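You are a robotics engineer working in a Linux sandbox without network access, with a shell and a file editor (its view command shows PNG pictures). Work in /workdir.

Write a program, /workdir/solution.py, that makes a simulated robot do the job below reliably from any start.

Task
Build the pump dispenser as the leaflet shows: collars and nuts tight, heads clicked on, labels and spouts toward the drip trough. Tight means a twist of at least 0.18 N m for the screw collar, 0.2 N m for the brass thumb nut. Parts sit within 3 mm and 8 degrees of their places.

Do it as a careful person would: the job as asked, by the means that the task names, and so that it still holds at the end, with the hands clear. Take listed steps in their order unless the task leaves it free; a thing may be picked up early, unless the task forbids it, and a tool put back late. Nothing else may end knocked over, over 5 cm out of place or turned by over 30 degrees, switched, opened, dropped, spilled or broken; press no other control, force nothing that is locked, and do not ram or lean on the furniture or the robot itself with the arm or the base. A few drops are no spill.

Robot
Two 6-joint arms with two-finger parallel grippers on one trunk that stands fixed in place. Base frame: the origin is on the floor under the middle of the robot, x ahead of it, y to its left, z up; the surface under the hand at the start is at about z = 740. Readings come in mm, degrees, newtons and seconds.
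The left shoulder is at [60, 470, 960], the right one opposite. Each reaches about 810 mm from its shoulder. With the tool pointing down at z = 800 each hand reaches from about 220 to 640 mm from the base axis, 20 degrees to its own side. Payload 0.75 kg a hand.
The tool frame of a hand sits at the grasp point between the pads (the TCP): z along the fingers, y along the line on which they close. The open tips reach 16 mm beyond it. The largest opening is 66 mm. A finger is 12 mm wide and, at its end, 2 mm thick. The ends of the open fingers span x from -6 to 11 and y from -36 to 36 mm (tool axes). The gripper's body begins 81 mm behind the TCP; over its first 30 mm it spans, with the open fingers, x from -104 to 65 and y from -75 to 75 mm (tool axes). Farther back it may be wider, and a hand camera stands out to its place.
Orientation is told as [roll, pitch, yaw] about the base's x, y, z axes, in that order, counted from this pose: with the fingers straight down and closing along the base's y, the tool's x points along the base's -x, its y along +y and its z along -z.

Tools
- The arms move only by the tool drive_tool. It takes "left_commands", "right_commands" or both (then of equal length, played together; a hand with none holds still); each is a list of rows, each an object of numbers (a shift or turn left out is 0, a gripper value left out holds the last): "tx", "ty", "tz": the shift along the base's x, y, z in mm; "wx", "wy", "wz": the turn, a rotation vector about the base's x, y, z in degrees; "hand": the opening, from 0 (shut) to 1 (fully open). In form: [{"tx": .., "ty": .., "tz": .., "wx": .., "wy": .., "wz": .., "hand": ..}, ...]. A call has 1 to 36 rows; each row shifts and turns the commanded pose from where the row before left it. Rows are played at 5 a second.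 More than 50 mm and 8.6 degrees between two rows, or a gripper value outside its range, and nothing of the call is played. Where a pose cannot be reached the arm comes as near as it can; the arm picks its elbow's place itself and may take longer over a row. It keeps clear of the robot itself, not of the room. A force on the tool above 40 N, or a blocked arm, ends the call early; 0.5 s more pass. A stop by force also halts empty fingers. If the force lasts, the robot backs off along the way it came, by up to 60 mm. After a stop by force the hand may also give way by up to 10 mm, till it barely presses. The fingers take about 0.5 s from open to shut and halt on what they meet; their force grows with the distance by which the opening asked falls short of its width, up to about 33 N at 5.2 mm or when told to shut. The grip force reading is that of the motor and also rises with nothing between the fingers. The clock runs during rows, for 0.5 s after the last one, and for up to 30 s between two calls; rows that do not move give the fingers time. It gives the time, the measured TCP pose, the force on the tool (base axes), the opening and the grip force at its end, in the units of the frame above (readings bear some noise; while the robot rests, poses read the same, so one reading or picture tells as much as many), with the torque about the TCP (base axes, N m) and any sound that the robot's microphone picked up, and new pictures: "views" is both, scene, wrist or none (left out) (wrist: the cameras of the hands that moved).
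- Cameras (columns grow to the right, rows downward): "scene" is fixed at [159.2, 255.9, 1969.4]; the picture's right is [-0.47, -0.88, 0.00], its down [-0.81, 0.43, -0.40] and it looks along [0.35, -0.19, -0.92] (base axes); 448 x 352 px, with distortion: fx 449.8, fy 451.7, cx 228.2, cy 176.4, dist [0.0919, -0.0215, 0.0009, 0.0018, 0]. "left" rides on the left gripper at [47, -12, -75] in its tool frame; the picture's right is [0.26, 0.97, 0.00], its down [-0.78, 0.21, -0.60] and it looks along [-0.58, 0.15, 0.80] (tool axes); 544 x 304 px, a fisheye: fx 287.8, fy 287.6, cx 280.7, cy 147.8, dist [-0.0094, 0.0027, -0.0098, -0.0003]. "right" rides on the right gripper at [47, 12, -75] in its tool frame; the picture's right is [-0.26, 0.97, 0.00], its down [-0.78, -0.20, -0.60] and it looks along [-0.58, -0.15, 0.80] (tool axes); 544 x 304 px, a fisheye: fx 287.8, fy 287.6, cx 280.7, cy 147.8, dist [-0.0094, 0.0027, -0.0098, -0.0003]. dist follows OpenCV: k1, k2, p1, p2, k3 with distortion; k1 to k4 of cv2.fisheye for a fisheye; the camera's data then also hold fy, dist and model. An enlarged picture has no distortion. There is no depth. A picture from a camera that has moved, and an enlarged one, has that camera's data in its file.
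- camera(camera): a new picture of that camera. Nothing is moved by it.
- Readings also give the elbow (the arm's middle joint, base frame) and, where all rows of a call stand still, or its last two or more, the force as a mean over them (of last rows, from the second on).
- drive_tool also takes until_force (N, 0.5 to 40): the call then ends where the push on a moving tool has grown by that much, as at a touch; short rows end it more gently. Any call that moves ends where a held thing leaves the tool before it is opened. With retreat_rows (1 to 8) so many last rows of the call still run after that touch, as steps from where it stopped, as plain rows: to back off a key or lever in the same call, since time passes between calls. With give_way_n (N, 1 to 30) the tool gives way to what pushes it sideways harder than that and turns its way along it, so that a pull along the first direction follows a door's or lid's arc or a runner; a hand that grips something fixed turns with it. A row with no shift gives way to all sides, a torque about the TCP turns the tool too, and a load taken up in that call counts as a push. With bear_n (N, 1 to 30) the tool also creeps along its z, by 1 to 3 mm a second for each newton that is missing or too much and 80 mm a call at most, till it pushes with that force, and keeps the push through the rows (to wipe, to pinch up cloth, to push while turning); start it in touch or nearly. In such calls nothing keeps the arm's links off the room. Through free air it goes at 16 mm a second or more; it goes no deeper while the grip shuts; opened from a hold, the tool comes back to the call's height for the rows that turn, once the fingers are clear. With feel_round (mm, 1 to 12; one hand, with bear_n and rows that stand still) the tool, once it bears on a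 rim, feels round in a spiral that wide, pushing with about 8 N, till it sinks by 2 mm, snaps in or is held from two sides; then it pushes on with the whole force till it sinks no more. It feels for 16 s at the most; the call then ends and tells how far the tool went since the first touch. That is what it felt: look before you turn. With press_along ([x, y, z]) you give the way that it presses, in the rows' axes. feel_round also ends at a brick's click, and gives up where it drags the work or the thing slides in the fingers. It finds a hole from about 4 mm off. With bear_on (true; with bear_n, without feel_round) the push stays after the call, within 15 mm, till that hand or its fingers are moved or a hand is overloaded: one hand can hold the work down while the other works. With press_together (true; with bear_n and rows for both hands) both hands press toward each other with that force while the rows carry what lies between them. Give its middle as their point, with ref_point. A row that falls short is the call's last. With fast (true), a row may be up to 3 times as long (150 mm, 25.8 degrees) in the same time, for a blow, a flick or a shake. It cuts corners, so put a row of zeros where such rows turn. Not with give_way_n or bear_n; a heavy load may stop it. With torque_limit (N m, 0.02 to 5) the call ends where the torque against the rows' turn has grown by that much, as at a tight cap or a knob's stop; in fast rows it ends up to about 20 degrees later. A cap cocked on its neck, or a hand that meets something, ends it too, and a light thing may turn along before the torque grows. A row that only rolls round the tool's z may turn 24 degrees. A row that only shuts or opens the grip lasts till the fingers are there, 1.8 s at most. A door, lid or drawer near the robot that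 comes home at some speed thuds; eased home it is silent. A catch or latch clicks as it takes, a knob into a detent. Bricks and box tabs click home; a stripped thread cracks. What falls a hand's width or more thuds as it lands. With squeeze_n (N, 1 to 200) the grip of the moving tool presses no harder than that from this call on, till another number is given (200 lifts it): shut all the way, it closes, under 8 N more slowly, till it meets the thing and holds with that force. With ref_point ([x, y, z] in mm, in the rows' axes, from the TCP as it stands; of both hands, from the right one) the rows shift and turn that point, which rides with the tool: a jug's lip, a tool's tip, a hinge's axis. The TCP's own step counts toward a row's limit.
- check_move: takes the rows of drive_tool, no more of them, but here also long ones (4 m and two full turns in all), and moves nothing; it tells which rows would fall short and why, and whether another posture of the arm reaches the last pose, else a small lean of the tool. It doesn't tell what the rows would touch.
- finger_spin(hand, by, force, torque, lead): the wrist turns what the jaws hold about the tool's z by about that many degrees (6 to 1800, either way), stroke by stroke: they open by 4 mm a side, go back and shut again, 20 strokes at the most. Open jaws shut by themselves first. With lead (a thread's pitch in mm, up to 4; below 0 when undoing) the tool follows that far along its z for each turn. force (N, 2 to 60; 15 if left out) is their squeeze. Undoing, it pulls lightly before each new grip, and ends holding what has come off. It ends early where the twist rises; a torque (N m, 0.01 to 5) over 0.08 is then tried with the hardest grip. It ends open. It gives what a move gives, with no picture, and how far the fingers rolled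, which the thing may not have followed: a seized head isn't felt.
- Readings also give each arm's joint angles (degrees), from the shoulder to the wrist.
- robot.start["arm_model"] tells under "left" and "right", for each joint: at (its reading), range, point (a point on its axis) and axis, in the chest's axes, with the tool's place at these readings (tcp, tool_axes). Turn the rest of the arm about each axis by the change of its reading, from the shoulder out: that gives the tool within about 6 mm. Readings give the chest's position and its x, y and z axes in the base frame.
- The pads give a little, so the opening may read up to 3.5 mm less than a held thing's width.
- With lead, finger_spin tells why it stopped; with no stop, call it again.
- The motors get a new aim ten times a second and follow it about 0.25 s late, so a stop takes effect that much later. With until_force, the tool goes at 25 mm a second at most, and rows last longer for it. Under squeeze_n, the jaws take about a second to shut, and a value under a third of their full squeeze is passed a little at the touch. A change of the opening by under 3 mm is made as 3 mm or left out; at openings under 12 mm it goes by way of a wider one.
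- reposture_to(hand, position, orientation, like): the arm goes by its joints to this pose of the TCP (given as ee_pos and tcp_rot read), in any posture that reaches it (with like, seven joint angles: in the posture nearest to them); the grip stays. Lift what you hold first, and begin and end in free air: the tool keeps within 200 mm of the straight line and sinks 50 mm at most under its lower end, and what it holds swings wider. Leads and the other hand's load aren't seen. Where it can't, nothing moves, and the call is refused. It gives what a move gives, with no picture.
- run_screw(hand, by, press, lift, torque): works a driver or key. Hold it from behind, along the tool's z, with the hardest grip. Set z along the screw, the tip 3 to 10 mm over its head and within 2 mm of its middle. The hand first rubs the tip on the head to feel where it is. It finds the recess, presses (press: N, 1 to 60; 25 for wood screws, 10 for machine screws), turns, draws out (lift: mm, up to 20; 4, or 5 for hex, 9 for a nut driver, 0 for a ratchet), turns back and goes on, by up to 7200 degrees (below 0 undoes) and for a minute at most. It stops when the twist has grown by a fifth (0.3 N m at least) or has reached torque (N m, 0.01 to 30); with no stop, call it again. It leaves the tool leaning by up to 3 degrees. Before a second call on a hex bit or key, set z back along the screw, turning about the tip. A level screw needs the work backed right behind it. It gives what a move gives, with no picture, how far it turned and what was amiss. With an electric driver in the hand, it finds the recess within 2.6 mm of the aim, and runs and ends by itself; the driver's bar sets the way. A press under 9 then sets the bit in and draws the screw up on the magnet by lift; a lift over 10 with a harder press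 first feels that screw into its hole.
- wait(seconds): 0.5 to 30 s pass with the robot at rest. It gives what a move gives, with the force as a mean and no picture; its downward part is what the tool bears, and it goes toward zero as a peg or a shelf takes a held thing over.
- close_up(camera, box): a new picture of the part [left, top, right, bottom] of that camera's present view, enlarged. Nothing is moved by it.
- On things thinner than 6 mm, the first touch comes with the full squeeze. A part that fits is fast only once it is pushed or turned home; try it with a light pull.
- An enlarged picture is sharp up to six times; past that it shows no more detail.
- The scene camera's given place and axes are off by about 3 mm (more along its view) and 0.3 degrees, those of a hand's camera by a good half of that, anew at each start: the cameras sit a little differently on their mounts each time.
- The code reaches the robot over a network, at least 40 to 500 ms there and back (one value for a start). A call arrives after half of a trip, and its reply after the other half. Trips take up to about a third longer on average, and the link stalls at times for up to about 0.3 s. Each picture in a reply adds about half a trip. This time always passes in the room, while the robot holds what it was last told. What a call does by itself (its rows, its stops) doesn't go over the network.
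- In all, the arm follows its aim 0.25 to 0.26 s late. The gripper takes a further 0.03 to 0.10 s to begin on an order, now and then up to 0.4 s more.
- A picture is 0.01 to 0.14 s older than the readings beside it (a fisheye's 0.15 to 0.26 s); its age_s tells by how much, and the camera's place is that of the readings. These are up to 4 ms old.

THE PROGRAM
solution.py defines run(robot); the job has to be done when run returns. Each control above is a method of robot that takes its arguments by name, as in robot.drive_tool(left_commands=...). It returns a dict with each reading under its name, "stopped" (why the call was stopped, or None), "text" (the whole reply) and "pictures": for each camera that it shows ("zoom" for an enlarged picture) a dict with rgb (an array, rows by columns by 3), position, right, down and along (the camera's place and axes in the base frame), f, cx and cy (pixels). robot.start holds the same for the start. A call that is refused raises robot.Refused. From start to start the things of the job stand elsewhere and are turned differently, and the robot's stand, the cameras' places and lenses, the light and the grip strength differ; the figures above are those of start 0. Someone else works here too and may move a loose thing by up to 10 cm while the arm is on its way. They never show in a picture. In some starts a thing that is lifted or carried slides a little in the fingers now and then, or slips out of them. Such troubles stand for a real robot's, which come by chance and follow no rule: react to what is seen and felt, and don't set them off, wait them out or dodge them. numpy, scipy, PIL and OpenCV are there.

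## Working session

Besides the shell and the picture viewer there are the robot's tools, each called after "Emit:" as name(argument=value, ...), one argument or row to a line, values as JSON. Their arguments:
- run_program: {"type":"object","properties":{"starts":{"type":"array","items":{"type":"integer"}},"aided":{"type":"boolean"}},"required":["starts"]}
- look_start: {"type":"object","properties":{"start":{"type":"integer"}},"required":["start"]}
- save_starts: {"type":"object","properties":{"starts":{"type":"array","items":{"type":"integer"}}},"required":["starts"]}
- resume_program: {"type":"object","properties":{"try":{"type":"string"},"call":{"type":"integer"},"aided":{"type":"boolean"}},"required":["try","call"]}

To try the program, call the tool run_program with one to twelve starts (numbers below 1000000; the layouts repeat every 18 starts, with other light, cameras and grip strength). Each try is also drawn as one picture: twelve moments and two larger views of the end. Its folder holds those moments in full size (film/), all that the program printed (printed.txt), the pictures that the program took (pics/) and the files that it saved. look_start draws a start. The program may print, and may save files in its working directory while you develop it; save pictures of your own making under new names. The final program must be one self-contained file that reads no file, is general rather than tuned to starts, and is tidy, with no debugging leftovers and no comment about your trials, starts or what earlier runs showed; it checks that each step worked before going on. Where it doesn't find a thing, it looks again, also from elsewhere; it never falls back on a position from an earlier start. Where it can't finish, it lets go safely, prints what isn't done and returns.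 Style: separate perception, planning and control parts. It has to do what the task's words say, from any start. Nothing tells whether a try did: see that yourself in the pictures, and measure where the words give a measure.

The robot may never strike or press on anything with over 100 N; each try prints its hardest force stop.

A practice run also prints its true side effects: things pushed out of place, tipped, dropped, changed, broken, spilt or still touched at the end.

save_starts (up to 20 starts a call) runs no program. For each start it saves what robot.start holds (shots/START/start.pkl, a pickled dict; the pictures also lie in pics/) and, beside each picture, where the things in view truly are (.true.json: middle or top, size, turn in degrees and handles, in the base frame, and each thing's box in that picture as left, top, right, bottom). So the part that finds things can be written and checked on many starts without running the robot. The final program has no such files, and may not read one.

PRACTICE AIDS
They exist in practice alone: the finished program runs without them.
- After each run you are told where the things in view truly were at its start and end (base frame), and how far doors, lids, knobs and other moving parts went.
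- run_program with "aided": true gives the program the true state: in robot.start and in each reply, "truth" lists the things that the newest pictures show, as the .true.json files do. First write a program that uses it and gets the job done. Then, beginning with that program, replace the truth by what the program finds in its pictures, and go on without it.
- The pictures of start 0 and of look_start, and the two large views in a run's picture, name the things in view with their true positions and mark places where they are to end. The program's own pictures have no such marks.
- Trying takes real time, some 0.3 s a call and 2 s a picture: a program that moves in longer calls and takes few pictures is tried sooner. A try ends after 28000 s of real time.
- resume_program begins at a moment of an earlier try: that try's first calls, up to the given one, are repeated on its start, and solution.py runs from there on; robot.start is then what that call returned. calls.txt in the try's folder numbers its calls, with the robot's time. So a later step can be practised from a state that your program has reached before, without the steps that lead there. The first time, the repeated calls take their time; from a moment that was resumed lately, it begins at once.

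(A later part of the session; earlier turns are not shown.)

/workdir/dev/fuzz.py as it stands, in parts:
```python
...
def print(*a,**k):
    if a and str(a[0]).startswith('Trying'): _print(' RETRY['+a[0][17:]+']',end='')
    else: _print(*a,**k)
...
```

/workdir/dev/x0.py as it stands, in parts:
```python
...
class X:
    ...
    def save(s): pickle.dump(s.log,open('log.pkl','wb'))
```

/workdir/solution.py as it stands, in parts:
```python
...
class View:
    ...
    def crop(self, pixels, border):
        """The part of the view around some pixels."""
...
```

Emit:
run_program(
  starts=[194,195,196,197,198,199,221,227,157,168],
)

```text
start 194: the program ran to its end; ended at 2118 s after 1097 calls; force stops 0; side effects: none; picture: runs/076_start194/film.png
truly, at the start (base frame, mm): dispenser stand middle [604.0, 134.0, 812.0], turned -117.0 degrees; drip trough middle [457.0, 245.0, 749.0], turned -93.0 degrees; shampoo flask middle [337.0, 256.0, 793.0], turned -85.0 degrees; dip tube middle [565.0, 463.0, 821.0], turned -68.0 degrees; conditioner flask middle [402.0, 339.0, 793.0], turned -96.0 degrees; dip tube middle [588.0, 407.0, 821.0], turned -68.0 degrees; body wash flask middle [418.0, 408.0, 793.0], turned -75.0 degrees; dip tube middle [611.0, 352.0, 821.0], turned -68.0 degrees; locking bar middle [619.0, -192.0, 762.0], turned -77.0 degrees; screw collar middle [316.0, 55.0, 748.0], turned -73.0 degrees; pump head middle [522.0, -58.0, 751.0], turned -94.0 degrees; screw collar middle [406.0, -95.0, 748.0], turned -64.0 degrees; pump head middle [414.0, -25.0, 751.0], turned -83.0 degrees; screw collar middle [349.0, -156.0, 748.0], turned -102.0 degrees; pump head middle [523.0, -142.0, 751.0], turned -64.0 degrees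; brass thumb nut middle [391.0, -212.0, 747.0], turned -82.0 degrees
truly, at the end (base frame, mm): dispenser stand middle [450.0, 207.0, 812.0], turned -121.0 degrees; drip trough middle [422.0, 225.0, 759.0], turned 59.0 degrees; shampoo flask middle [503.0, 252.0, 803.0], turned -122.0 degrees; dip tube middle [503.0, 251.0, 829.0], turned -92.0 degrees; conditioner flask middle [468.0, 196.0, 803.0], turned -123.0 degrees; dip tube middle [468.0, 195.0, 829.0], turned -107.0 degrees; body wash flask middle [433.0, 140.0, 803.0], turned -122.0 degrees; dip tube middle [434.0, 140.0, 829.0], turned -23.0 degrees; locking bar middle [469.0, 195.0, 866.0], turned 59.0 degrees; screw collar middle [468.0, 196.0, 853.0], turned -121.0 degrees; pump head middle [418.0, 149.0, 898.0], turned -120.0 degrees; screw collar middle [433.0, 140.0, 853.0], turned 79.0 degrees; pump head middle [487.0, 261.0, 898.0], turned -120.0 degrees; screw collar middle [503.0, 252.0, 853.0], turned -129.0 degrees; pump head middle [452.0, 205.0, 898.0], turned -121.0 degrees; brass thumb nut middle [410.0, 100.0, 878.0], turned 2.0 degrees
Trying again, as the drip trough has turned in the fingers.
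Trying again, as the stand is not where it was.
The dispenser is built.

start 195: the program ran to its end; ended at 1729 s after 1038 calls; force stops 0; side effects: none; picture: runs/076_start195/film.png
truly, at the start (base frame, mm): dispenser stand middle [580.0, 83.0, 812.0], turned -90.0 degrees; drip trough middle [462.0, 54.0, 749.0], turned -106.0 degrees; shampoo flask middle [381.0, 250.0, 793.0], turned -71.0 degrees; dip tube middle [558.0, 380.0, 821.0], turned -98.0 degrees; conditioner flask middle [431.0, 319.0, 793.0], turned -101.0 degrees; dip tube middle [550.0, 320.0, 821.0], turned -98.0 degrees; body wash flask middle [400.0, 429.0, 793.0], turned -85.0 degrees; dip tube middle [541.0, 261.0, 821.0], turned -98.0 degrees; locking bar middle [714.0, -240.0, 762.0], turned -67.0 degrees; screw collar middle [330.0, -43.0, 748.0], turned -84.0 degrees; pump head middle [526.0, -157.0, 751.0], turned -81.0 degrees; screw collar middle [362.0, -136.0, 748.0], turned -110.0 degrees; pump head middle [435.0, -146.0, 751.0], turned -63.0 degrees; screw collar middle [434.0, -264.0, 748.0], turned -119.0 degrees; pump head middle [572.0, -216.0, 751.0], turned -77.0 degrees; brass thumb nut middle [580.0, -323.0, 747.0], turned -115.0 degrees
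truly, at the end (base frame, mm): dispenser stand middle [385.0, 201.0, 812.0], turned -84.0 degrees; drip trough middle [352.0, 199.0, 759.0], turned -84.0 degrees; shampoo flask middle [399.0, 269.0, 803.0], turned -84.0 degrees; dip tube middle [413.0, 138.0, 829.0], turned 81.0 degrees; conditioner flask middle [406.0, 203.0, 803.0], turned -84.0 degrees; dip tube middle [406.0, 204.0, 829.0], turned -131.0 degrees; body wash flask middle [413.0, 138.0, 803.0], turned -85.0 degrees; dip tube middle [399.0, 269.0, 829.0], turned -100.0 degrees; locking bar middle [406.0, 203.0, 866.0], turned 96.0 degrees; screw collar middle [413.0, 138.0, 853.0], turned -57.0 degrees; pump head middle [395.0, 136.0, 898.0], turned -83.0 degrees; screw collar middle [406.0, 203.0, 853.0], turned 129.0 degrees; pump head middle [388.0, 201.0, 898.0], turned -84.0 degrees; screw collar middle [399.0, 269.0, 853.0], turned -83.0 degrees; pump head middle [380.0, 267.0, 897.0], turned -83.0 degrees; brass thumb nut middle [394.0, 315.0, 878.0], turned 167.0 degrees
The dispenser is built.

start 196: the program ran to its end; ended at 1786 s after 1001 calls; force stops 0; side effects: none; picture: runs/076_start196/film.png
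truly, at the start (base frame, mm): dispenser stand middle [534.0, 94.0, 812.0], turned -93.0 degrees; drip trough middle [395.0, 141.0, 749.0], turned -87.0 degrees; shampoo flask middle [334.0, 169.0, 793.0], turned -79.0 degrees; dip tube middle [644.0, 432.0, 821.0], turned -97.0 degrees; conditioner flask middle [524.0, 310.0, 793.0], turned -106.0 degrees; dip tube middle [637.0, 372.0, 821.0], turned -97.0 degrees; body wash flask middle [459.0, 456.0, 793.0], turned -49.0 degrees; dip tube middle [630.0, 313.0, 821.0], turned -97.0 degrees; locking bar middle [629.0, -240.0, 762.0], turned -96.0 degrees; screw collar middle [343.0, -78.0, 748.0], turned -56.0 degrees; pump head middle [412.0, -7.0, 751.0], turned -66.0 degrees; screw collar middle [434.0, -119.0, 748.0], turned -66.0 degrees; pump head middle [510.0, -107.0, 751.0], turned -68.0 degrees; screw collar middle [544.0, -280.0, 748.0], turned -125.0 degrees; pump head middle [435.0, -229.0, 751.0], turned -87.0 degrees; brass thumb nut middle [340.0, -262.0, 747.0], turned -110.0 degrees
truly, at the end (base frame, mm): dispenser stand middle [454.0, 250.0, 812.0], turned -81.0 degrees; drip trough middle [420.0, 246.0, 759.0], turned -81.0 degrees; shampoo flask middle [464.0, 319.0, 803.0], turned -81.0 degrees; dip tube middle [464.0, 319.0, 829.0], turned -70.0 degrees; conditioner flask middle [474.0, 253.0, 803.0], turned -82.0 degrees; dip tube middle [475.0, 254.0, 829.0], turned -171.0 degrees; body wash flask middle [485.0, 188.0, 803.0], turned -83.0 degrees; dip tube middle [485.0, 188.0, 829.0], turned -172.0 degrees; locking bar middle [475.0, 253.0, 866.0], turned -81.0 degrees; screw collar middle [474.0, 253.0, 853.0], turned -66.0 degrees; pump head middle [457.0, 251.0, 898.0],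 turned -81.0 degrees; screw collar middle [485.0, 188.0, 853.0], turned 84.0 degrees; pump head middle [467.0, 185.0, 898.0], turned -81.0 degrees; screw collar middle [464.0, 319.0, 853.0], turned -19.0 degrees; pump head middle [446.0, 316.0, 898.0], turned -81.0 degrees; brass thumb nut middle [457.0, 364.0, 878.0], turned -23.0 degrees
The dispenser is built.

start 197: the program ran to its end; ended at 1676 s after 959 calls; force stops 0; side effects: none; picture: runs/076_start197/film.png
truly, at the start (base frame, mm): dispenser stand middle [538.0, 56.0, 812.0], turned -96.0 degrees; drip trough middle [410.0, 48.0, 749.0], turned -84.0 degrees; shampoo flask middle [381.0, 220.0, 793.0], turned -126.0 degrees; dip tube middle [512.0, 450.0, 821.0], turned -56.0 degrees; conditioner flask middle [432.0, 307.0, 793.0], turned -70.0 degrees; dip tube middle [545.0, 400.0, 821.0], turned -56.0 degrees; body wash flask middle [424.0, 420.0, 793.0], turned -62.0 degrees; dip tube middle [578.0, 350.0, 821.0], turned -56.0 degrees; locking bar middle [637.0, -233.0, 762.0], turned -68.0 degrees; screw collar middle [368.0, -119.0, 748.0], turned -103.0 degrees; pump head middle [503.0, -135.0, 751.0], turned -84.0 degrees; screw collar middle [430.0, -148.0, 748.0], turned -51.0 degrees; pump head middle [529.0, -185.0, 751.0], turned -85.0 degrees; screw collar middle [449.0, -225.0, 748.0], turned -99.0 degrees; pump head middle [527.0, -283.0, 751.0], turned -89.0 degrees; brass thumb nut middle [458.0, -325.0, 747.0], turned -83.0 degrees
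truly, at the end (base frame, mm): dispenser stand middle [430.0, 191.0, 812.0], turned -97.0 degrees; drip trough middle [396.0, 196.0, 759.0], turned -97.0 degrees; shampoo flask middle [458.0, 254.0, 803.0], turned -98.0 degrees; dip tube middle [458.0, 254.0, 829.0], turned -64.0 degrees; conditioner flask middle [451.0, 188.0, 803.0], turned -97.0 degrees; dip tube middle [451.0, 188.0, 829.0], turned -83.0 degrees; body wash flask middle [442.0, 123.0, 803.0], turned -98.0 degrees; dip tube middle [442.0, 123.0, 829.0], turned -68.0 degrees; locking bar middle [451.0, 188.0, 866.0], turned -97.0 degrees; screw collar middle [442.0, 123.0, 853.0], turned -16.0 degrees; pump head middle [433.0, 190.0, 897.0], turned -96.0 degrees; screw collar middle [451.0, 188.0, 853.0], turned -9.0 degrees; pump head middle [424.0, 125.0, 897.0], turned -97.0 degrees; screw collar middle [458.0, 254.0, 853.0], turned -78.0 degrees; pump head middle [440.0, 256.0, 898.0], turned -97.0 degrees; brass thumb nut middle [464.0, 299.0, 878.0], turned -167.0 degrees
The dispenser is built.

start 198: the program ran to its end; ended at 1662 s after 1056 calls; force stops 0; side effects: none; picture: runs/076_start198/film.png
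truly, at the start (base frame, mm): dispenser stand middle [573.0, 53.0, 812.0], turned -85.0 degrees; drip trough middle [405.0, 40.0, 749.0], turned -104.0 degrees; shampoo flask middle [511.0, 243.0, 793.0], turned -111.0 degrees; dip tube middle [670.0, 391.0, 821.0], turned -85.0 degrees; conditioner flask middle [437.0, 247.0, 793.0], turned -67.0 degrees; dip tube middle [674.0, 331.0, 821.0], turned -85.0 degrees; body wash flask middle [589.0, 296.0, 793.0], turned -93.0 degrees; dip tube middle [679.0, 271.0, 821.0], turned -85.0 degrees; locking bar middle [641.0, -311.0, 762.0], turned -94.0 degrees; screw collar middle [396.0, -146.0, 748.0], turned -64.0 degrees; pump head middle [541.0, -118.0, 751.0], turned -113.0 degrees; screw collar middle [433.0, -206.0, 748.0], turned -99.0 degrees; pump head middle [510.0, -194.0, 751.0], turned -115.0 degrees; screw collar middle [327.0, -158.0, 748.0], turned -59.0 degrees; pump head middle [423.0, -276.0, 751.0], turned -108.0 degrees; brass thumb nut middle [358.0, -360.0, 747.0], turned -124.0 degrees
truly, at the end (base frame, mm): dispenser stand middle [408.0, 211.0, 812.0], turned -82.0 degrees; drip trough middle [374.0, 206.0, 759.0], turned -82.0 degrees; shampoo flask middle [419.0, 279.0, 803.0], turned -83.0 degrees; dip tube middle [418.0, 279.0, 829.0], turned 22.0 degrees; conditioner flask middle [428.0, 214.0, 803.0], turned -83.0 degrees; body wash flask middle [438.0, 148.0, 803.0], turned -82.0 degrees; dip tube middle [438.0, 148.0, 829.0], turned -68.0 degrees; locking bar middle [428.0, 214.0, 866.0], turned -82.0 degrees; screw collar middle [438.0, 148.0, 853.0], turned -121.0 degrees; pump head middle [420.0, 146.0, 898.0], turned -82.0 degrees; screw collar middle [419.0, 279.0,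 853.0], turned -142.0 degrees; pump head middle [400.0, 276.0, 898.0], turned -82.0 degrees; screw collar middle [428.0, 214.0, 853.0], turned 172.0 degrees; pump head middle [411.0, 211.0, 897.0], turned -83.0 degrees; brass thumb nut middle [412.0, 324.0, 878.0], turned 98.0 degrees; brass thumb nut middle [445.0, 103.0, 878.0], turned 105.0 degrees
Trying again, as the conditioner flask slipped out of the fingers.
Trying again, as the shampoo flask has turned in the fingers.
The dispenser is built.

start 199: the program ran to its end; ended at 1579 s after 935 calls; force stops 0; side effects: none; picture: runs/076_start199/film.png
truly, at the start (base frame, mm): dispenser stand middle [597.0, 42.0, 812.0], turned -108.0 degrees; drip trough middle [402.0, -23.0, 749.0], turned -66.0 degrees; shampoo flask middle [337.0, 184.0, 793.0], turned -103.0 degrees; dip tube middle [559.0, 375.0, 821.0], turned -54.0 degrees; conditioner flask middle [360.0, 314.0, 793.0], turned -118.0 degrees; dip tube middle [594.0, 326.0, 821.0], turned -54.0 degrees; body wash flask middle [452.0, 335.0, 793.0], turned -56.0 degrees; dip tube middle [629.0, 278.0, 821.0], turned -54.0 degrees; locking bar middle [604.0, -308.0, 762.0], turned -80.0 degrees; screw collar middle [306.0, -71.0, 748.0], turned -103.0 degrees; pump head middle [508.0, -144.0, 751.0], turned -104.0 degrees; screw collar middle [343.0, -187.0, 748.0], turned -125.0 degrees; pump head middle [512.0, -195.0, 751.0], turned -95.0 degrees; screw collar middle [440.0, -210.0, 748.0], turned -118.0 degrees; pump head middle [477.0, -285.0, 751.0], turned -87.0 degrees; brass thumb nut middle [449.0, -402.0, 747.0], turned -91.0 degrees
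truly, at the end (base frame, mm): dispenser stand middle [451.0, 190.0, 812.0], turned -105.0 degrees; drip trough middle [419.0, 199.0, 759.0], turned -105.0 degrees; shampoo flask middle [489.0, 247.0, 803.0], turned -106.0 degrees; dip tube middle [488.0, 248.0, 829.0], turned -77.0 degrees; conditioner flask middle [472.0, 184.0, 803.0], turned -106.0 degrees; dip tube middle [472.0, 184.0, 829.0], turned -76.0 degrees; body wash flask middle [454.0, 120.0, 803.0], turned -107.0 degrees; dip tube middle [454.0, 121.0, 829.0], turned -33.0 degrees; locking bar middle [471.0, 185.0, 866.0], turned -105.0 degrees; screw collar middle [454.0, 120.0, 853.0], turned -115.0 degrees; pump head middle [437.0, 126.0, 898.0], turned -106.0 degrees; screw collar middle [472.0, 184.0, 853.0], turned 171.0 degrees; pump head middle [454.0, 189.0, 898.0], turned -105.0 degrees; screw collar middle [489.0, 247.0, 853.0], turned -59.0 degrees; pump head middle [471.0, 253.0, 897.0], turned -107.0 degrees; brass thumb nut middle [501.0, 292.0, 878.0], turned 146.0 degrees
The dispenser is built.

start 221: the program ran to its end; ended at 1807 s after 910 calls; force stops 0; side effects: none; picture: runs/076_start221/film.png
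truly, at the start (base frame, mm): dispenser stand middle [520.0, 39.0, 812.0], turned -94.0 degrees; drip trough middle [404.0, 86.0, 749.0], turned -93.0 degrees; shampoo flask middle [478.0, 260.0, 793.0], turned -94.0 degrees; dip tube middle [646.0, 275.0, 821.0], turned -90.0 degrees; conditioner flask middle [339.0, 258.0, 793.0], turned -97.0 degrees; dip tube middle [646.0, 215.0, 821.0], turned -90.0 degrees; body wash flask middle [348.0, 332.0, 793.0], turned -83.0 degrees; dip tube middle [647.0, 155.0, 821.0], turned -90.0 degrees; locking bar middle [608.0, -257.0, 762.0], turned -82.0 degrees; screw collar middle [345.0, -108.0, 748.0], turned -69.0 degrees; pump head middle [635.0, -62.0, 751.0], turned -99.0 degrees; screw collar middle [383.0, -191.0, 748.0], turned -83.0 degrees; pump head middle [523.0, -166.0, 751.0], turned -58.0 degrees; screw collar middle [437.0, -199.0, 748.0], turned -89.0 degrees; pump head middle [513.0, -322.0, 751.0], turned -103.0 degrees; brass thumb nut middle [324.0, -294.0, 747.0], turned -79.0 degrees
truly, at the end (base frame, mm): dispenser stand middle [468.0, 265.0, 812.0], turned -84.0 degrees; drip trough middle [434.0, 262.0, 759.0], turned -84.0 degrees; shampoo flask middle [481.0, 333.0, 803.0], turned -84.0 degrees; dip tube middle [481.0, 333.0, 829.0], turned 53.0 degrees; conditioner flask middle [489.0, 267.0, 803.0], turned -85.0 degrees; dip tube middle [488.0, 267.0, 829.0], turned 44.0 degrees; body wash flask middle [496.0, 201.0, 803.0], turned -84.0 degrees; dip tube middle [496.0, 201.0, 829.0], turned 6.0 degrees; locking bar middle [490.0, 267.0, 866.0], turned -84.0 degrees; screw collar middle [481.0, 333.0, 853.0], turned -101.0 degrees; pump head middle [470.0, 265.0, 898.0], turned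 -84.0 degrees; screw collar middle [489.0, 267.0, 853.0], turned -120.0 degrees; pump head middle [478.0, 199.0, 897.0], turned -84.0 degrees; screw collar middle [496.0, 201.0, 853.0], turned -20.0 degrees; pump head middle [463.0, 331.0, 898.0], turned -84.0 degrees; brass thumb nut middle [477.0, 378.0, 878.0], turned 155.0 degrees
The dispenser is built.

start 227: the program ran to its end; ended at 1653 s after 916 calls; force stops 0; side effects: none; picture: runs/076_start227/film.png
truly, at the start (base frame, mm): dispenser stand middle [601.0, 86.0, 812.0], turned -106.0 degrees; drip trough middle [420.0, 97.0, 749.0], turned -92.0 degrees; shampoo flask middle [341.0, 160.0, 793.0], turned -118.0 degrees; dip tube middle [617.0, 388.0, 821.0], turned -88.0 degrees; conditioner flask middle [533.0, 328.0, 793.0], turned -61.0 degrees; dip tube middle [619.0, 328.0, 821.0], turned -88.0 degrees; body wash flask middle [451.0, 304.0, 793.0], turned -85.0 degrees; dip tube middle [621.0, 268.0, 821.0], turned -88.0 degrees; locking bar middle [648.0, -272.0, 762.0], turned -65.0 degrees; screw collar middle [472.0, -71.0, 748.0], turned -74.0 degrees; pump head middle [589.0, -101.0, 751.0], turned -90.0 degrees; screw collar middle [372.0, -123.0, 748.0], turned -60.0 degrees; pump head middle [462.0, -121.0, 751.0], turned -89.0 degrees; screw collar middle [457.0, -223.0, 748.0], turned -127.0 degrees; pump head middle [484.0, -170.0, 751.0], turned -96.0 degrees; brass thumb nut middle [336.0, -213.0, 747.0], turned -127.0 degrees
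truly, at the end (base frame, mm): dispenser stand middle [440.0, 214.0, 812.0], turned -87.0 degrees; drip trough middle [406.0, 213.0, 759.0], turned -87.0 degrees; shampoo flask middle [459.0, 281.0, 803.0], turned -88.0 degrees; dip tube middle [459.0, 281.0, 829.0], turned -134.0 degrees; conditioner flask middle [461.0, 214.0, 803.0], turned -88.0 degrees; dip tube middle [461.0, 214.0, 829.0], turned 120.0 degrees; body wash flask middle [464.0, 148.0, 803.0], turned -88.0 degrees; dip tube middle [464.0, 149.0, 829.0], turned 32.0 degrees; locking bar middle [461.0, 214.0, 866.0], turned -87.0 degrees; screw collar middle [464.0, 148.0, 853.0], turned -152.0 degrees; pump head middle [446.0, 148.0, 897.0], turned -87.0 degrees; screw collar middle [459.0, 281.0, 853.0], turned -4.0 degrees; pump head middle [443.0, 213.0, 897.0], turned -88.0 degrees; screw collar middle [461.0, 214.0, 853.0], turned -165.0 degrees; pump head middle [440.0, 280.0, 897.0], turned -89.0 degrees; brass thumb nut middle [456.0, 326.0, 878.0], turned 106.0 degrees
The dispenser is built.

start 157: the program ran to its end; ended at 1839 s after 1081 calls; force stops 0; side effects: none; picture: runs/076_start157/film.png
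truly, at the start (base frame, mm): dispenser stand middle [572.0, 30.0, 812.0], turned -93.0 degrees; drip trough middle [431.0, 65.0, 749.0], turned -97.0 degrees; shampoo flask middle [435.0, 236.0, 793.0], turned -69.0 degrees; dip tube middle [713.0, 344.0, 821.0], turned -104.0 degrees; conditioner flask middle [594.0, 311.0, 793.0], turned -81.0 degrees; dip tube middle [699.0, 286.0, 821.0], turned -104.0 degrees; body wash flask middle [454.0, 328.0, 793.0], turned -97.0 degrees; dip tube middle [685.0, 227.0, 821.0], turned -104.0 degrees; locking bar middle [644.0, -318.0, 762.0], turned -90.0 degrees; screw collar middle [455.0, -112.0, 748.0], turned -81.0 degrees; pump head middle [579.0, -145.0, 751.0], turned -86.0 degrees; screw collar middle [333.0, -133.0, 748.0], turned -123.0 degrees; pump head middle [560.0, -192.0, 751.0], turned -88.0 degrees; screw collar middle [340.0, -281.0, 748.0], turned -64.0 degrees; pump head middle [434.0, -291.0, 751.0], turned -73.0 degrees; brass thumb nut middle [527.0, -416.0, 747.0], turned -119.0 degrees
truly, at the end (base frame, mm): dispenser stand middle [416.0, 202.0, 812.0], turned -89.0 degrees; drip trough middle [382.0, 202.0, 759.0], turned -89.0 degrees; shampoo flask middle [436.0, 268.0, 803.0], turned -89.0 degrees; dip tube middle [438.0, 137.0, 829.0], turned 169.0 degrees; conditioner flask middle [437.0, 203.0, 803.0], turned -90.0 degrees; dip tube middle [437.0, 203.0, 829.0], turned -90.0 degrees; body wash flask middle [439.0, 137.0, 803.0], turned -91.0 degrees; dip tube middle [436.0, 268.0, 829.0], turned -44.0 degrees; locking bar middle [438.0, 203.0, 866.0], turned -89.0 degrees; screw collar middle [439.0, 137.0, 853.0], turned -69.0 degrees; pump head middle [420.0, 137.0, 898.0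], turned -89.0 degrees; screw collar middle [437.0, 203.0, 853.0], turned -177.0 degrees; pump head middle [419.0, 203.0, 897.0], turned -90.0 degrees; screw collar middle [436.0, 268.0, 853.0], turned -28.0 degrees; pump head middle [417.0, 268.0, 897.0], turned -90.0 degrees; brass thumb nut middle [439.0, 91.0, 878.0], turned -51.0 degrees
Trying again, as the screw collar is not where it was.
Trying again, as the thumb nut slipped out of the fingers.
Trying again, as the thumb nut has turned in the fingers.
Trying again, as no thumb nut can be taken to its place.
The dispenser is built.

start 168: the program ran to its end; ended at 1672 s after 1022 calls; force stops 0; side effects: none; picture: runs/076_start168/film.png
truly, at the start (base frame, mm): dispenser stand middle [575.0, 65.0, 812.0], turned -82.0 degrees; drip trough middle [431.0, 36.0, 749.0], turned -104.0 degrees; shampoo flask middle [429.0, 203.0, 793.0], turned -81.0 degrees; dip tube middle [567.0, 393.0, 821.0], turned -73.0 degrees; conditioner flask middle [469.0, 299.0, 793.0], turned -62.0 degrees; dip tube middle [584.0, 335.0, 821.0], turned -73.0 degrees; body wash flask middle [459.0, 393.0, 793.0], turned -127.0 degrees; dip tube middle [601.0, 278.0, 821.0], turned -73.0 degrees; locking bar middle [617.0, -270.0, 762.0], turned -87.0 degrees; screw collar middle [390.0, -129.0, 748.0], turned -72.0 degrees; pump head middle [570.0, -110.0, 751.0], turned -102.0 degrees; screw collar middle [458.0, -164.0, 748.0], turned -66.0 degrees; pump head middle [525.0, -218.0, 751.0], turned -87.0 degrees; screw collar middle [356.0, -204.0, 748.0], turned -108.0 degrees; pump head middle [455.0, -280.0, 751.0], turned -85.0 degrees; brass thumb nut middle [421.0, -344.0, 747.0],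 turned -82.0 degrees
truly, at the end (base frame, mm): dispenser stand middle [364.0, 150.0, 812.0], turned -79.0 degrees; drip trough middle [331.0, 143.0, 759.0], turned -79.0 degrees; shampoo flask middle [371.0, 218.0, 803.0], turned -79.0 degrees; dip tube middle [372.0, 219.0, 829.0], turned -107.0 degrees; conditioner flask middle [385.0, 155.0, 803.0], turned -79.0 degrees; dip tube middle [385.0, 155.0, 829.0], turned -108.0 degrees; body wash flask middle [398.0, 90.0, 803.0], turned -79.0 degrees; dip tube middle [398.0, 90.0, 829.0], turned -150.0 degrees; locking bar middle [385.0, 154.0, 866.0], turned -79.0 degrees; screw collar middle [398.0, 90.0, 853.0], turned -27.0 degrees; pump head middle [380.0, 86.0, 897.0], turned -79.0 degrees; screw collar middle [371.0, 218.0, 853.0], turned 32.0 degrees; pump head middle [354.0, 215.0, 898.0], turned -79.0 degrees; screw collar middle [385.0, 155.0, 853.0], turned 150.0 degrees; pump head middle [367.0, 151.0, 897.0], turned -80.0 degrees; brass thumb nut middle [363.0, 264.0, 878.0], turned 138.0 degrees
Trying again, as the conditioner flask slipped out of the fingers.
Trying again, as the screw collar is not where it was.
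The dispenser is built.
```

```bash
cd /workdir
cmp solution.py keep/solution_v19_final.py && echo same; ls runs/076_start157 runs/076_start157/film; tail -5 runs/076_start157/calls.txt; grep -c finger_spin runs/076_start157/calls.txt; grep finger_spin runs/076_start157/calls.txt | tail -5
```

```text
same
runs/076_start157:
calls.txt
film
film.png
pics
printed.txt
solution.py

runs/076_start157/film:
00_0s.png
01_53s.png
02_105s.png
03_179s.png
04_287s.png
05_443s.png
06_681s.png
07_838s.png
08_1031s.png
09_1276s.png
10_1571s.png
11_1839s.png
2:Leaflet: 1 stand, 2 trough into seat in front of pockets, 3 flasks (orange left(+y), white mid, green right; labels to trough), 4 tubes, 5 collars, 6 bar, 7 two nuts, 8 heads (spouts to trough).
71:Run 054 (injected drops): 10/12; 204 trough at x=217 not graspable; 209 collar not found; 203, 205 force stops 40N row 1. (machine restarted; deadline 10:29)
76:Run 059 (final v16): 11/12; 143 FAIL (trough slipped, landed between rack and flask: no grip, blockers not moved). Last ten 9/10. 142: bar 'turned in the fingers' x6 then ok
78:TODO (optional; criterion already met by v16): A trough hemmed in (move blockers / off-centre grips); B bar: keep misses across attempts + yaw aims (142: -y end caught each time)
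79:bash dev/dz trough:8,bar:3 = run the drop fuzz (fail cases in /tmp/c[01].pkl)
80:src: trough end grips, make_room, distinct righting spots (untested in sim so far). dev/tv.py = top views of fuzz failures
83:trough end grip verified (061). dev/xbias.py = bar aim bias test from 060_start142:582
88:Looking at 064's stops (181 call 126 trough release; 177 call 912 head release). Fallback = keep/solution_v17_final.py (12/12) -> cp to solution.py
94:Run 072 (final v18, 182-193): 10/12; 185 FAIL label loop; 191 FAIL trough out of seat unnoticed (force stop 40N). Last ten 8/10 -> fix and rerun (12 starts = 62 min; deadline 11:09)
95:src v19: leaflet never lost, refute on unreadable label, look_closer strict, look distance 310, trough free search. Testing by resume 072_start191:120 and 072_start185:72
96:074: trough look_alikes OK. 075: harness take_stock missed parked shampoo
1077 1830.6 s camera
1078 1834.0 s drive_tool
1079 1835.4 s drive_tool
1080 1835.5 s camera
1081 1839.2 s drive_tool
0
```

View /workdir/runs/076_start157/film.png

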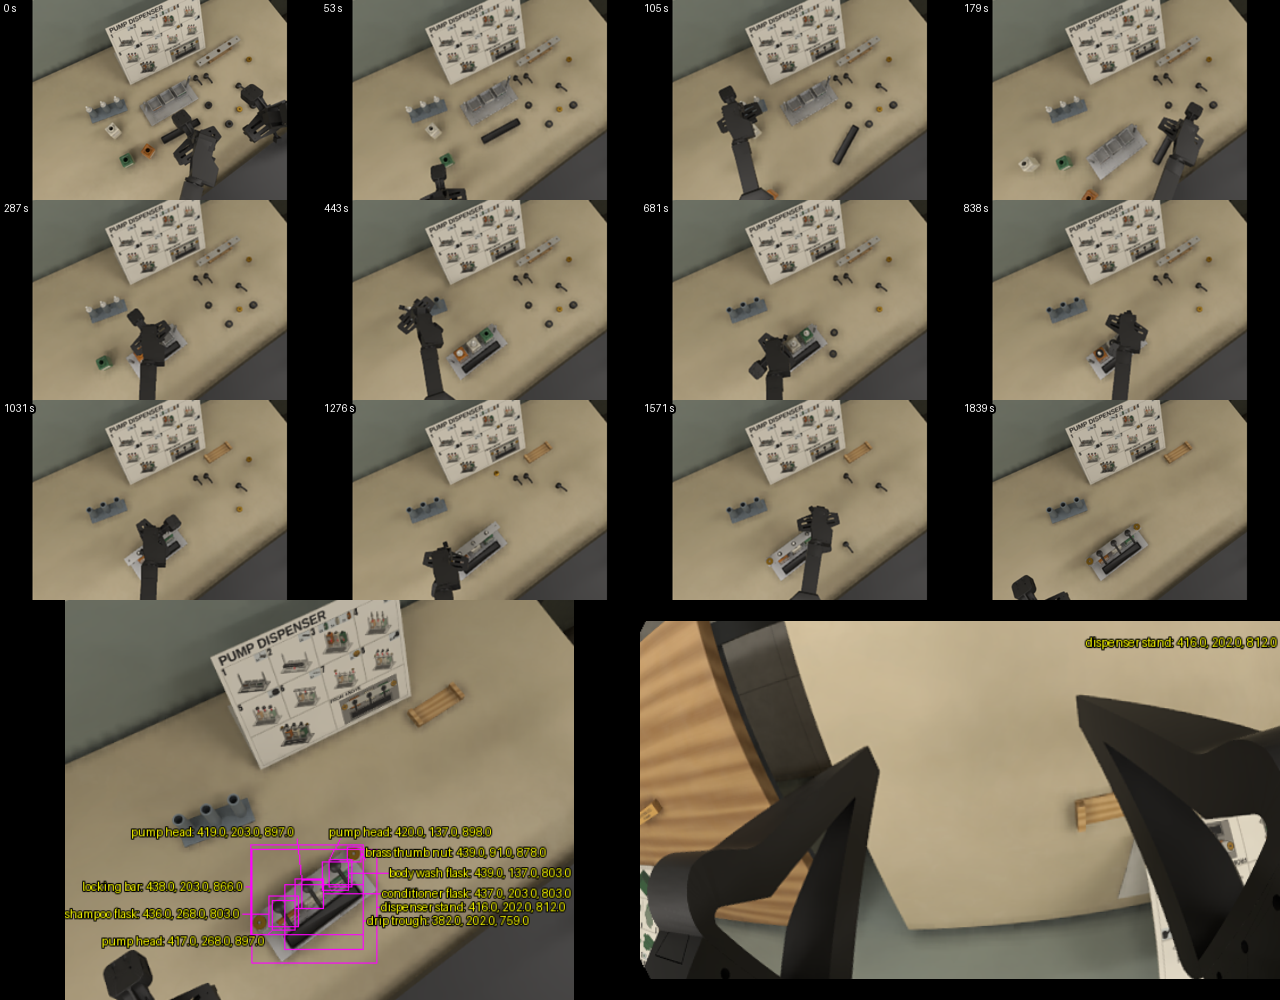

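```bash
cd /workdir && cat src/i_fasten.py
```

```text
# ======================================================================================
# Control: fastening a part that the fingers hold in its place
# ======================================================================================

class Screwing:
    """Runs a collar or nut down its thread with a light grip, and tightens it with a hard one."""

    FRICTION = 0.11     # N m of the twist's reading that the wrist takes itself
    SEATED = 0.13       # N m from which on it is near its seat
    RESERVE = 0.11      # N m beyond what counts as tight
    OVERRUN = 25.0      # degrees that the open fingers turn on

    def __init__(self, arm, place):
        self.arm, self.hand, self.place = arm, arm.hand, place
        self.thing, self.kind = place.thing, place.kind

    def posture(self, wrist):
        tool = pose_of((*self.place.pose[:2, 3], self.thing.grip_point[2] + PAD[2]), TOOL_DOWN)
        return np.r_[self.hand.readings_for(tool)[:5], wrist]

    def askew(self):
        """Whether the wrist is off the thread's axis, as after the part has slid in the fingers."""
        square = tool_pose(self.arm.side, self.posture(self.hand.joints[5]))
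        return np.linalg.norm(twist_between(self.hand.reading, square) * (1, 1, 0.7, 1, 1, 0)) > 4.5

    def grip(self, squeeze=200):
        if not self.arm.grips(self.thing.handle, squeeze):
            self.thing.lost = True
            raise Setback(f"the {self.kind.name} is not on its thread")

    def turn(self, angle):
        self.place.wound += angle
        sink = np.clip(self.place.miss(self.thing)[2], 0, angle / 360 * self.kind.thread)
        self.thing.local = shifted(self.thing.local, -sink * UP)
        self.arm.follow([self.posture(self.hand.joints[5] - angle)], push=-1.5 * UP)

    def let_go(self):
        """Eases off, opens, and turns on a little, since a pad that has slipped may be caught in the ribs."""
        arm, wrist = self.arm, self.hand.joints[5]
        arm.bear_down()
        stray = (apply(self.hand.pose, PAD) - self.thing.grip_point) * (1, 1, 0)    # it has dragged the stand along
        arm.world.loosen(self.place.stand, (0.5 + np.linalg.norm(stray) / 2) * np.array([1, 1, 0, 0, 0, 0.4]))
        arm.world.constrain(self.thing, self.hand, shifted(self.thing.pose, stray), (2.5, 2.5, 100, 100, 100, 100))
        arm.set_opening(self.thing.handle.release)
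        arm.follow([self.posture(wrist), self.posture(max(wrist - self.OVERRUN, -WRIST_TURN))])

    def wind_back(self):
        arm, place = self.arm, self.place
        self.let_go()
        arm.follow([self.posture(WRIST_TURN)])
        arm.world.loosen(self.thing, (0, 0, 1, 0, 0, 0))
        arm.world.loosen(place.host, 0.4 * ON_TABLE)
        arm.look(self.thing, place.host, place.stand)
        centred = self.posture(WRIST_TURN)
        if np.linalg.norm(tool_pose(arm.side, centred)[:2, 3] - self.hand.reading[:2, 3]) > 1:
            arm.follow([centred])

    def free_angle(self):
        """How far it surely still turns freely, by the turns made and by how high it is seen to stand."""
        by_count = 360 * self.place.proud / self.kind.thread - self.place.wound - 30
        return max(by_count, 360 * (self.place.miss(self.thing)[2] - 3.5) / self.kind.thread)

    def run_down(self):
        for _ in range(10):
            if self.hand.joints[5] < 0 or self.askew():
                self.wind_back()
            if self.free_angle() < 45:
                return
            self.grip(squeeze=9)
            self.turn(min(self.free_angle(), self.hand.joints[5] + WRIST_TURN))

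    def tighten(self):
        """Turns on in small steps until it is tight or the pads slip, and gives the greatest twist."""
        self.grip()
        start, twists = self.hand.position, [0.0]
        while twists[-1] < self.kind.tight + self.RESERVE and self.hand.joints[5] > 15 + self.OVERRUN - WRIST_TURN:
            self.turn(6 if twists[-1] > self.SEATED else 15)
            twists.append(self.hand.twist - self.FRICTION)
            if np.linalg.norm((self.hand.position - start)[:2]) > 3 or np.greater(twists, self.SEATED).sum() > 4:
                break
        return max(twists)

    def run(self):
        self.run_down()
        peaks = [self.tighten()]
        while peaks[-1] < self.kind.tight + self.RESERVE and len(peaks) < 6:
            self.wind_back()
            peaks.append(self.tighten())
        self.let_go()
        return max(peaks) > self.kind.tight


def rub_in(arm, place):
    """Slides a part round under light pressure, so that an edge that lies on a rail drops off it."""
    middle = shifted(arm.hand.pose, -place.miss(place.thing)[:3])
    strokes = [(-11, 0), (-11, -8), (9, -8), (9, 8), (-11, 8), (-2, 0)] @ place.pose[:3, :2].T
    arm.follow([arm.hand.readings_for(shifted(middle, stroke)) for stroke in strokes], 4, push=-3 * UP)
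    arm.bear_down()
    arm.set_opening(0, squeeze=4)       # from a hard grip, the fingers would spring open against the pockets
    arm.world.put(place.thing, place.host, place.thing.local, (2, 2, 3, 1.5, 4, 1))


def snaps_on(arm):
    """Presses down ever harder until a snap is heard."""
    for force in (14, 21, 28, 35, 42, 48):
        if "snap" in arm.heard or arm.hand.push > 32:
            break
        arm.bear_down(force)
    arm.bear_down()
    return "snap" in arm.heard


def press_with_fingertips(arm, head):
    """Presses on a head from above, for when it slips in the grip before it snaps."""
    def tool(height):
        tips = (*head.position[:2], head.skin[:, 2].max() + height)
        return shifted(arm.hand.pose, tips - apply(arm.hand.pose, (4, 0, TIP_Z)))

    arm.go(tool(8), opening=3)
    arm.align(lambda: tool(8), [head], 1.0)
    arm.go(tool(-2), 6, push=TOUCH)
    snapped = snaps_on(arm)
    arm.go(tool(25), opening=head.handle.approach)
    arm.world.loosen(head, (1, 1, 4, 1, 1, 3))
    return snapped
```

```bash
cd /workdir && rm -f view/a.png && cat > /tmp/chk.py <<'E'
import numpy as np, glob, cv2
from PIL import Image, ImageDraw
D={
194:dict(s=(450,207,-121),t=(422,225,759,59),f=[(503,252,-122),(468,196,-123),(433,140,-122)],b=(469,195,59),h=[(487,261,-120),(452,205,-121),(418,149,-120)],n=[(410,100)]),
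195:dict(s=(385,201,-84),t=(352,199,759,-84),f=[(399,269,-84),(406,203,-84),(413,138,-85)],b=(406,203,96),h=[(380,267,-83),(388,201,-84),(395,136,-83)],n=[(394,315)]),
196:dict(s=(454,250,-81),t=(420,246,759,-81),f=[(464,319,-81),(474,253,-82),(485,188,-83)],b=(475,253,-81),h=[(446,316,-81),(457,251,-81),(467,185,-81)],n=[(457,364)]),
197:dict(s=(430,191,-97),t=(396,196,759,-97),f=[(458,254,-98),(451,188,-97),(442,123,-98)],b=(451,188,-97),h=[(440,256,-97),(433,190,-96),(424,125,-97)],n=[(464,299)]),
198:dict(s=(408,211,-82),t=(374,206,759,-82),f=[(419,279,-83),(428,214,-83),(438,148,-82)],b=(428,214,-82),h=[(400,276,-82),(411,211,-83),(420,146,-82)],n=[(412,324),(445,103)]),
199:dict(s=(451,190,-105),t=(419,199,759,-105),f=[(489,247,-106),(472,184,-106),(454,120,-107)],b=(471,185,-105),h=[(471,253,-107),(454,189,-105),(437,126,-106)],n=[(501,292)]),
221:dict(s=(468,265,-84),t=(434,262,759,-84),f=[(481,333,-84),(489,267,-85),(496,201,-84)],b=(490,267,-84),h=[(463,331,-84),(470,265,-84),(478,199,-84)],n=[(477,378)]),
227:dict(s=(440,214,-87),t=(406,213,759,-87),f=[(459,281,-88),(461,214,-88),(464,148,-88)],b=(461,214,-87),h=[(440,280,-89),(443,213,-88),(446,148,-87)],n=[(456,326)]),
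157:dict(s=(416,202,-89),t=(382,202,759,-89),f=[(436,268,-89),(437,203,-90),(439,137,-91)],b=(438,203,-89),h=[(417,268,-90),(419,203,-90),(420,137,-89)],n=[(439,91)]),
168:dict(s=(364,150,-79),t=(331,143,759,-79),f=[(371,218,-79),(385,155,-79),(398,90,-79)],b=(385,154,-79),h=[(354,215,-79),(367,151,-80),(380,86,-79)],n=[(363,264)]),
}
for k,d in D.items():
    a=np.radians(d['s'][2]+90); R=np.array([[np.cos(a),np.sin(a)],[-np.sin(a),np.cos(a)]])
    L=lambda p:R@(np.array(p[:2])-d['s'][:2])
    e=[L(d['t'])-(-34,0),L(d['b'])-(21,0)]+[L(p)-(21,y) for p,y in zip(d['f'],(66,0,-66))]+[L(p)-(2.5,y) for p,y in zip(d['h'],(66,0,-66))]+[np.abs(L(p))-(21,112) for p in d['n']]
    y=[abs(p[2]-d['s'][2]) for p in d['f']+d['h']]+[abs((v-d['s'][2]+90)%180-90) for v in (d['t'][3],d['b'][2])]
    print(k,'worst mm %.1f'%np.linalg.norm(e,axis=1).max(),'worst deg',max(y))
P=np.array([159.2,255.9,1969.4]);M=np.array([[-0.47,-0.88,0],[-0.81,0.43,-0.40],[0.35,-0.19,-0.92]])
W=Image.new('RGB',(4*380,3*330))
for i,(k,d) in enumerate(D.items()):
    im=Image.open(sorted(glob.glob(f'runs/076_start{k}/film/*.png'))[-1]).convert('RGB')
    sc=im.width/448
    c=M@(np.array([*d['s'][:2],830])-P);u,v=(228+450*c[0]/c[2])*sc,(176+450*c[1]/c[2])*sc
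    t=im.crop((int(u-95*sc),int(v-82*sc),int(u+95*sc),int(v+83*sc))).resize((380,330),Image.LANCZOS)
    ImageDraw.Draw(t).text((4,4),str(k),fill='red')
    W.paste(t,(i%4*380,i//4*330))
W.save('view/a.png')
E
python /tmp/chk.py; for s in 194 195 196 197 198 199 221 227 157 168; do cmp runs/076_start$s/solution.py solution.py; done; grep -n -i -E "open\(|pickle|imwrite|\.save\(|truth|debug|TODO|start [0-9]|np\.load" solution.py; grep -n "print(" solution.py; head -40 solution.py
```

```text
194 worst mm 1.5 worst deg 2
195 worst mm 1.8 worst deg 1
196 worst mm 1.4 worst deg 2
197 worst mm 0.9 worst deg 1
198 worst mm 1.5 worst deg 1
199 worst mm 1.5 worst deg 2
221 worst mm 1.1 worst deg 1
227 worst mm 1.5 worst deg 2
157 worst mm 1.2 worst deg 2
168 worst mm 1.3 worst deg 1
2676:                print(f"Trying again, as {setback}.")
2687:        print("Not done: " + ", ".join(undone) + "." if undone else "The dispenser is built.")
2696:        print(f"Giving up, as {setback}.")
"""Builds the pump dispenser with two soft arms.

The left arm pulls the stand into its own reach and assembles the parts in the leaflet's order;
the right arm passes it the parts that lie too far off. Every grasp and every fit is aimed by
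matching edge models of the parts to the hand camera's picture.

Units are millimetres, degrees and newtons; a pose is a 4 x 4 matrix.
"""
import contextlib
import copy
import functools
import itertools
from dataclasses import dataclass, field, replace

import cv2
import numpy as np
from scipy.spatial.transform import Rotation

# ======================================================================================
# Geometry
# ======================================================================================

TABLE_Z = 740.0
TABLE_AREA = np.array([(225.0, -570.0), (830.0, 630.0)])      # where things are laid out
TABLE_TOP = np.array([(200.0, -650.0), (900.0, 700.0)])       # where they may roll
UP = np.array([0.0, 0.0, 1.0])


def unit(v):
    v = np.asarray(v, float)
    return v / np.maximum(np.linalg.norm(v, axis=-1, keepdims=True), 1e-9)


def wrap(angle, period=360.0):
    return (angle + period / 2) % period - period / 2


def turn(vector):
    """The rotation matrix of a rotation vector."""
    return cv2.Rodrigues(np.radians(np.asarray(vector, float)))[0]
```

View /workdir/view/a.png

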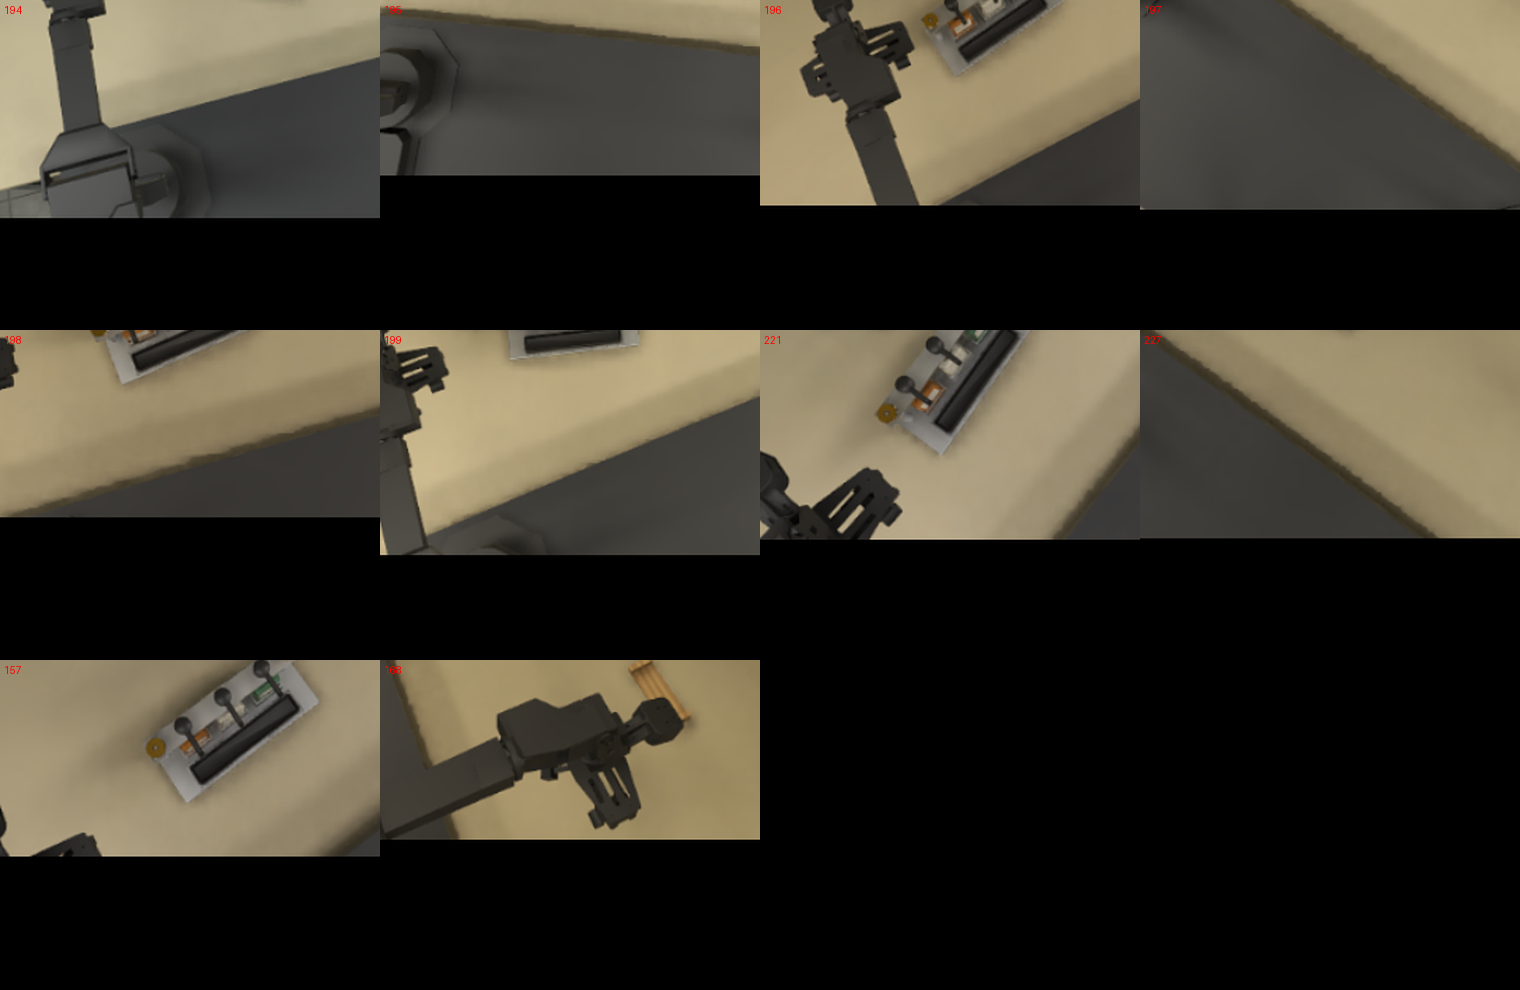

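```bash
cd /workdir && rm -f view/a.png && python - <<'E'
import glob
from PIL import Image, ImageDraw
S=[194,195,196,197,198,199,221,227,157,168]
W=Image.new('RGB',(4*480,3*378))
for i,k in enumerate(S):
    t=Image.open(sorted(glob.glob(f'runs/076_start{k}/film/*.png'))[-1]).convert('RGB').resize((480,378),Image.LANCZOS)
    ImageDraw.Draw(t).text((4,4),str(k),fill='red')
    W.paste(t,(i%4*480,i//4*378))
W.save('view/a.png')
E
cmp solution.py keep/solution_v19_final.py && cmp solution.py runs/076_start168/solution.py && echo "solution.py is the build that was run"
```

```text
solution.py is the build that was run
```

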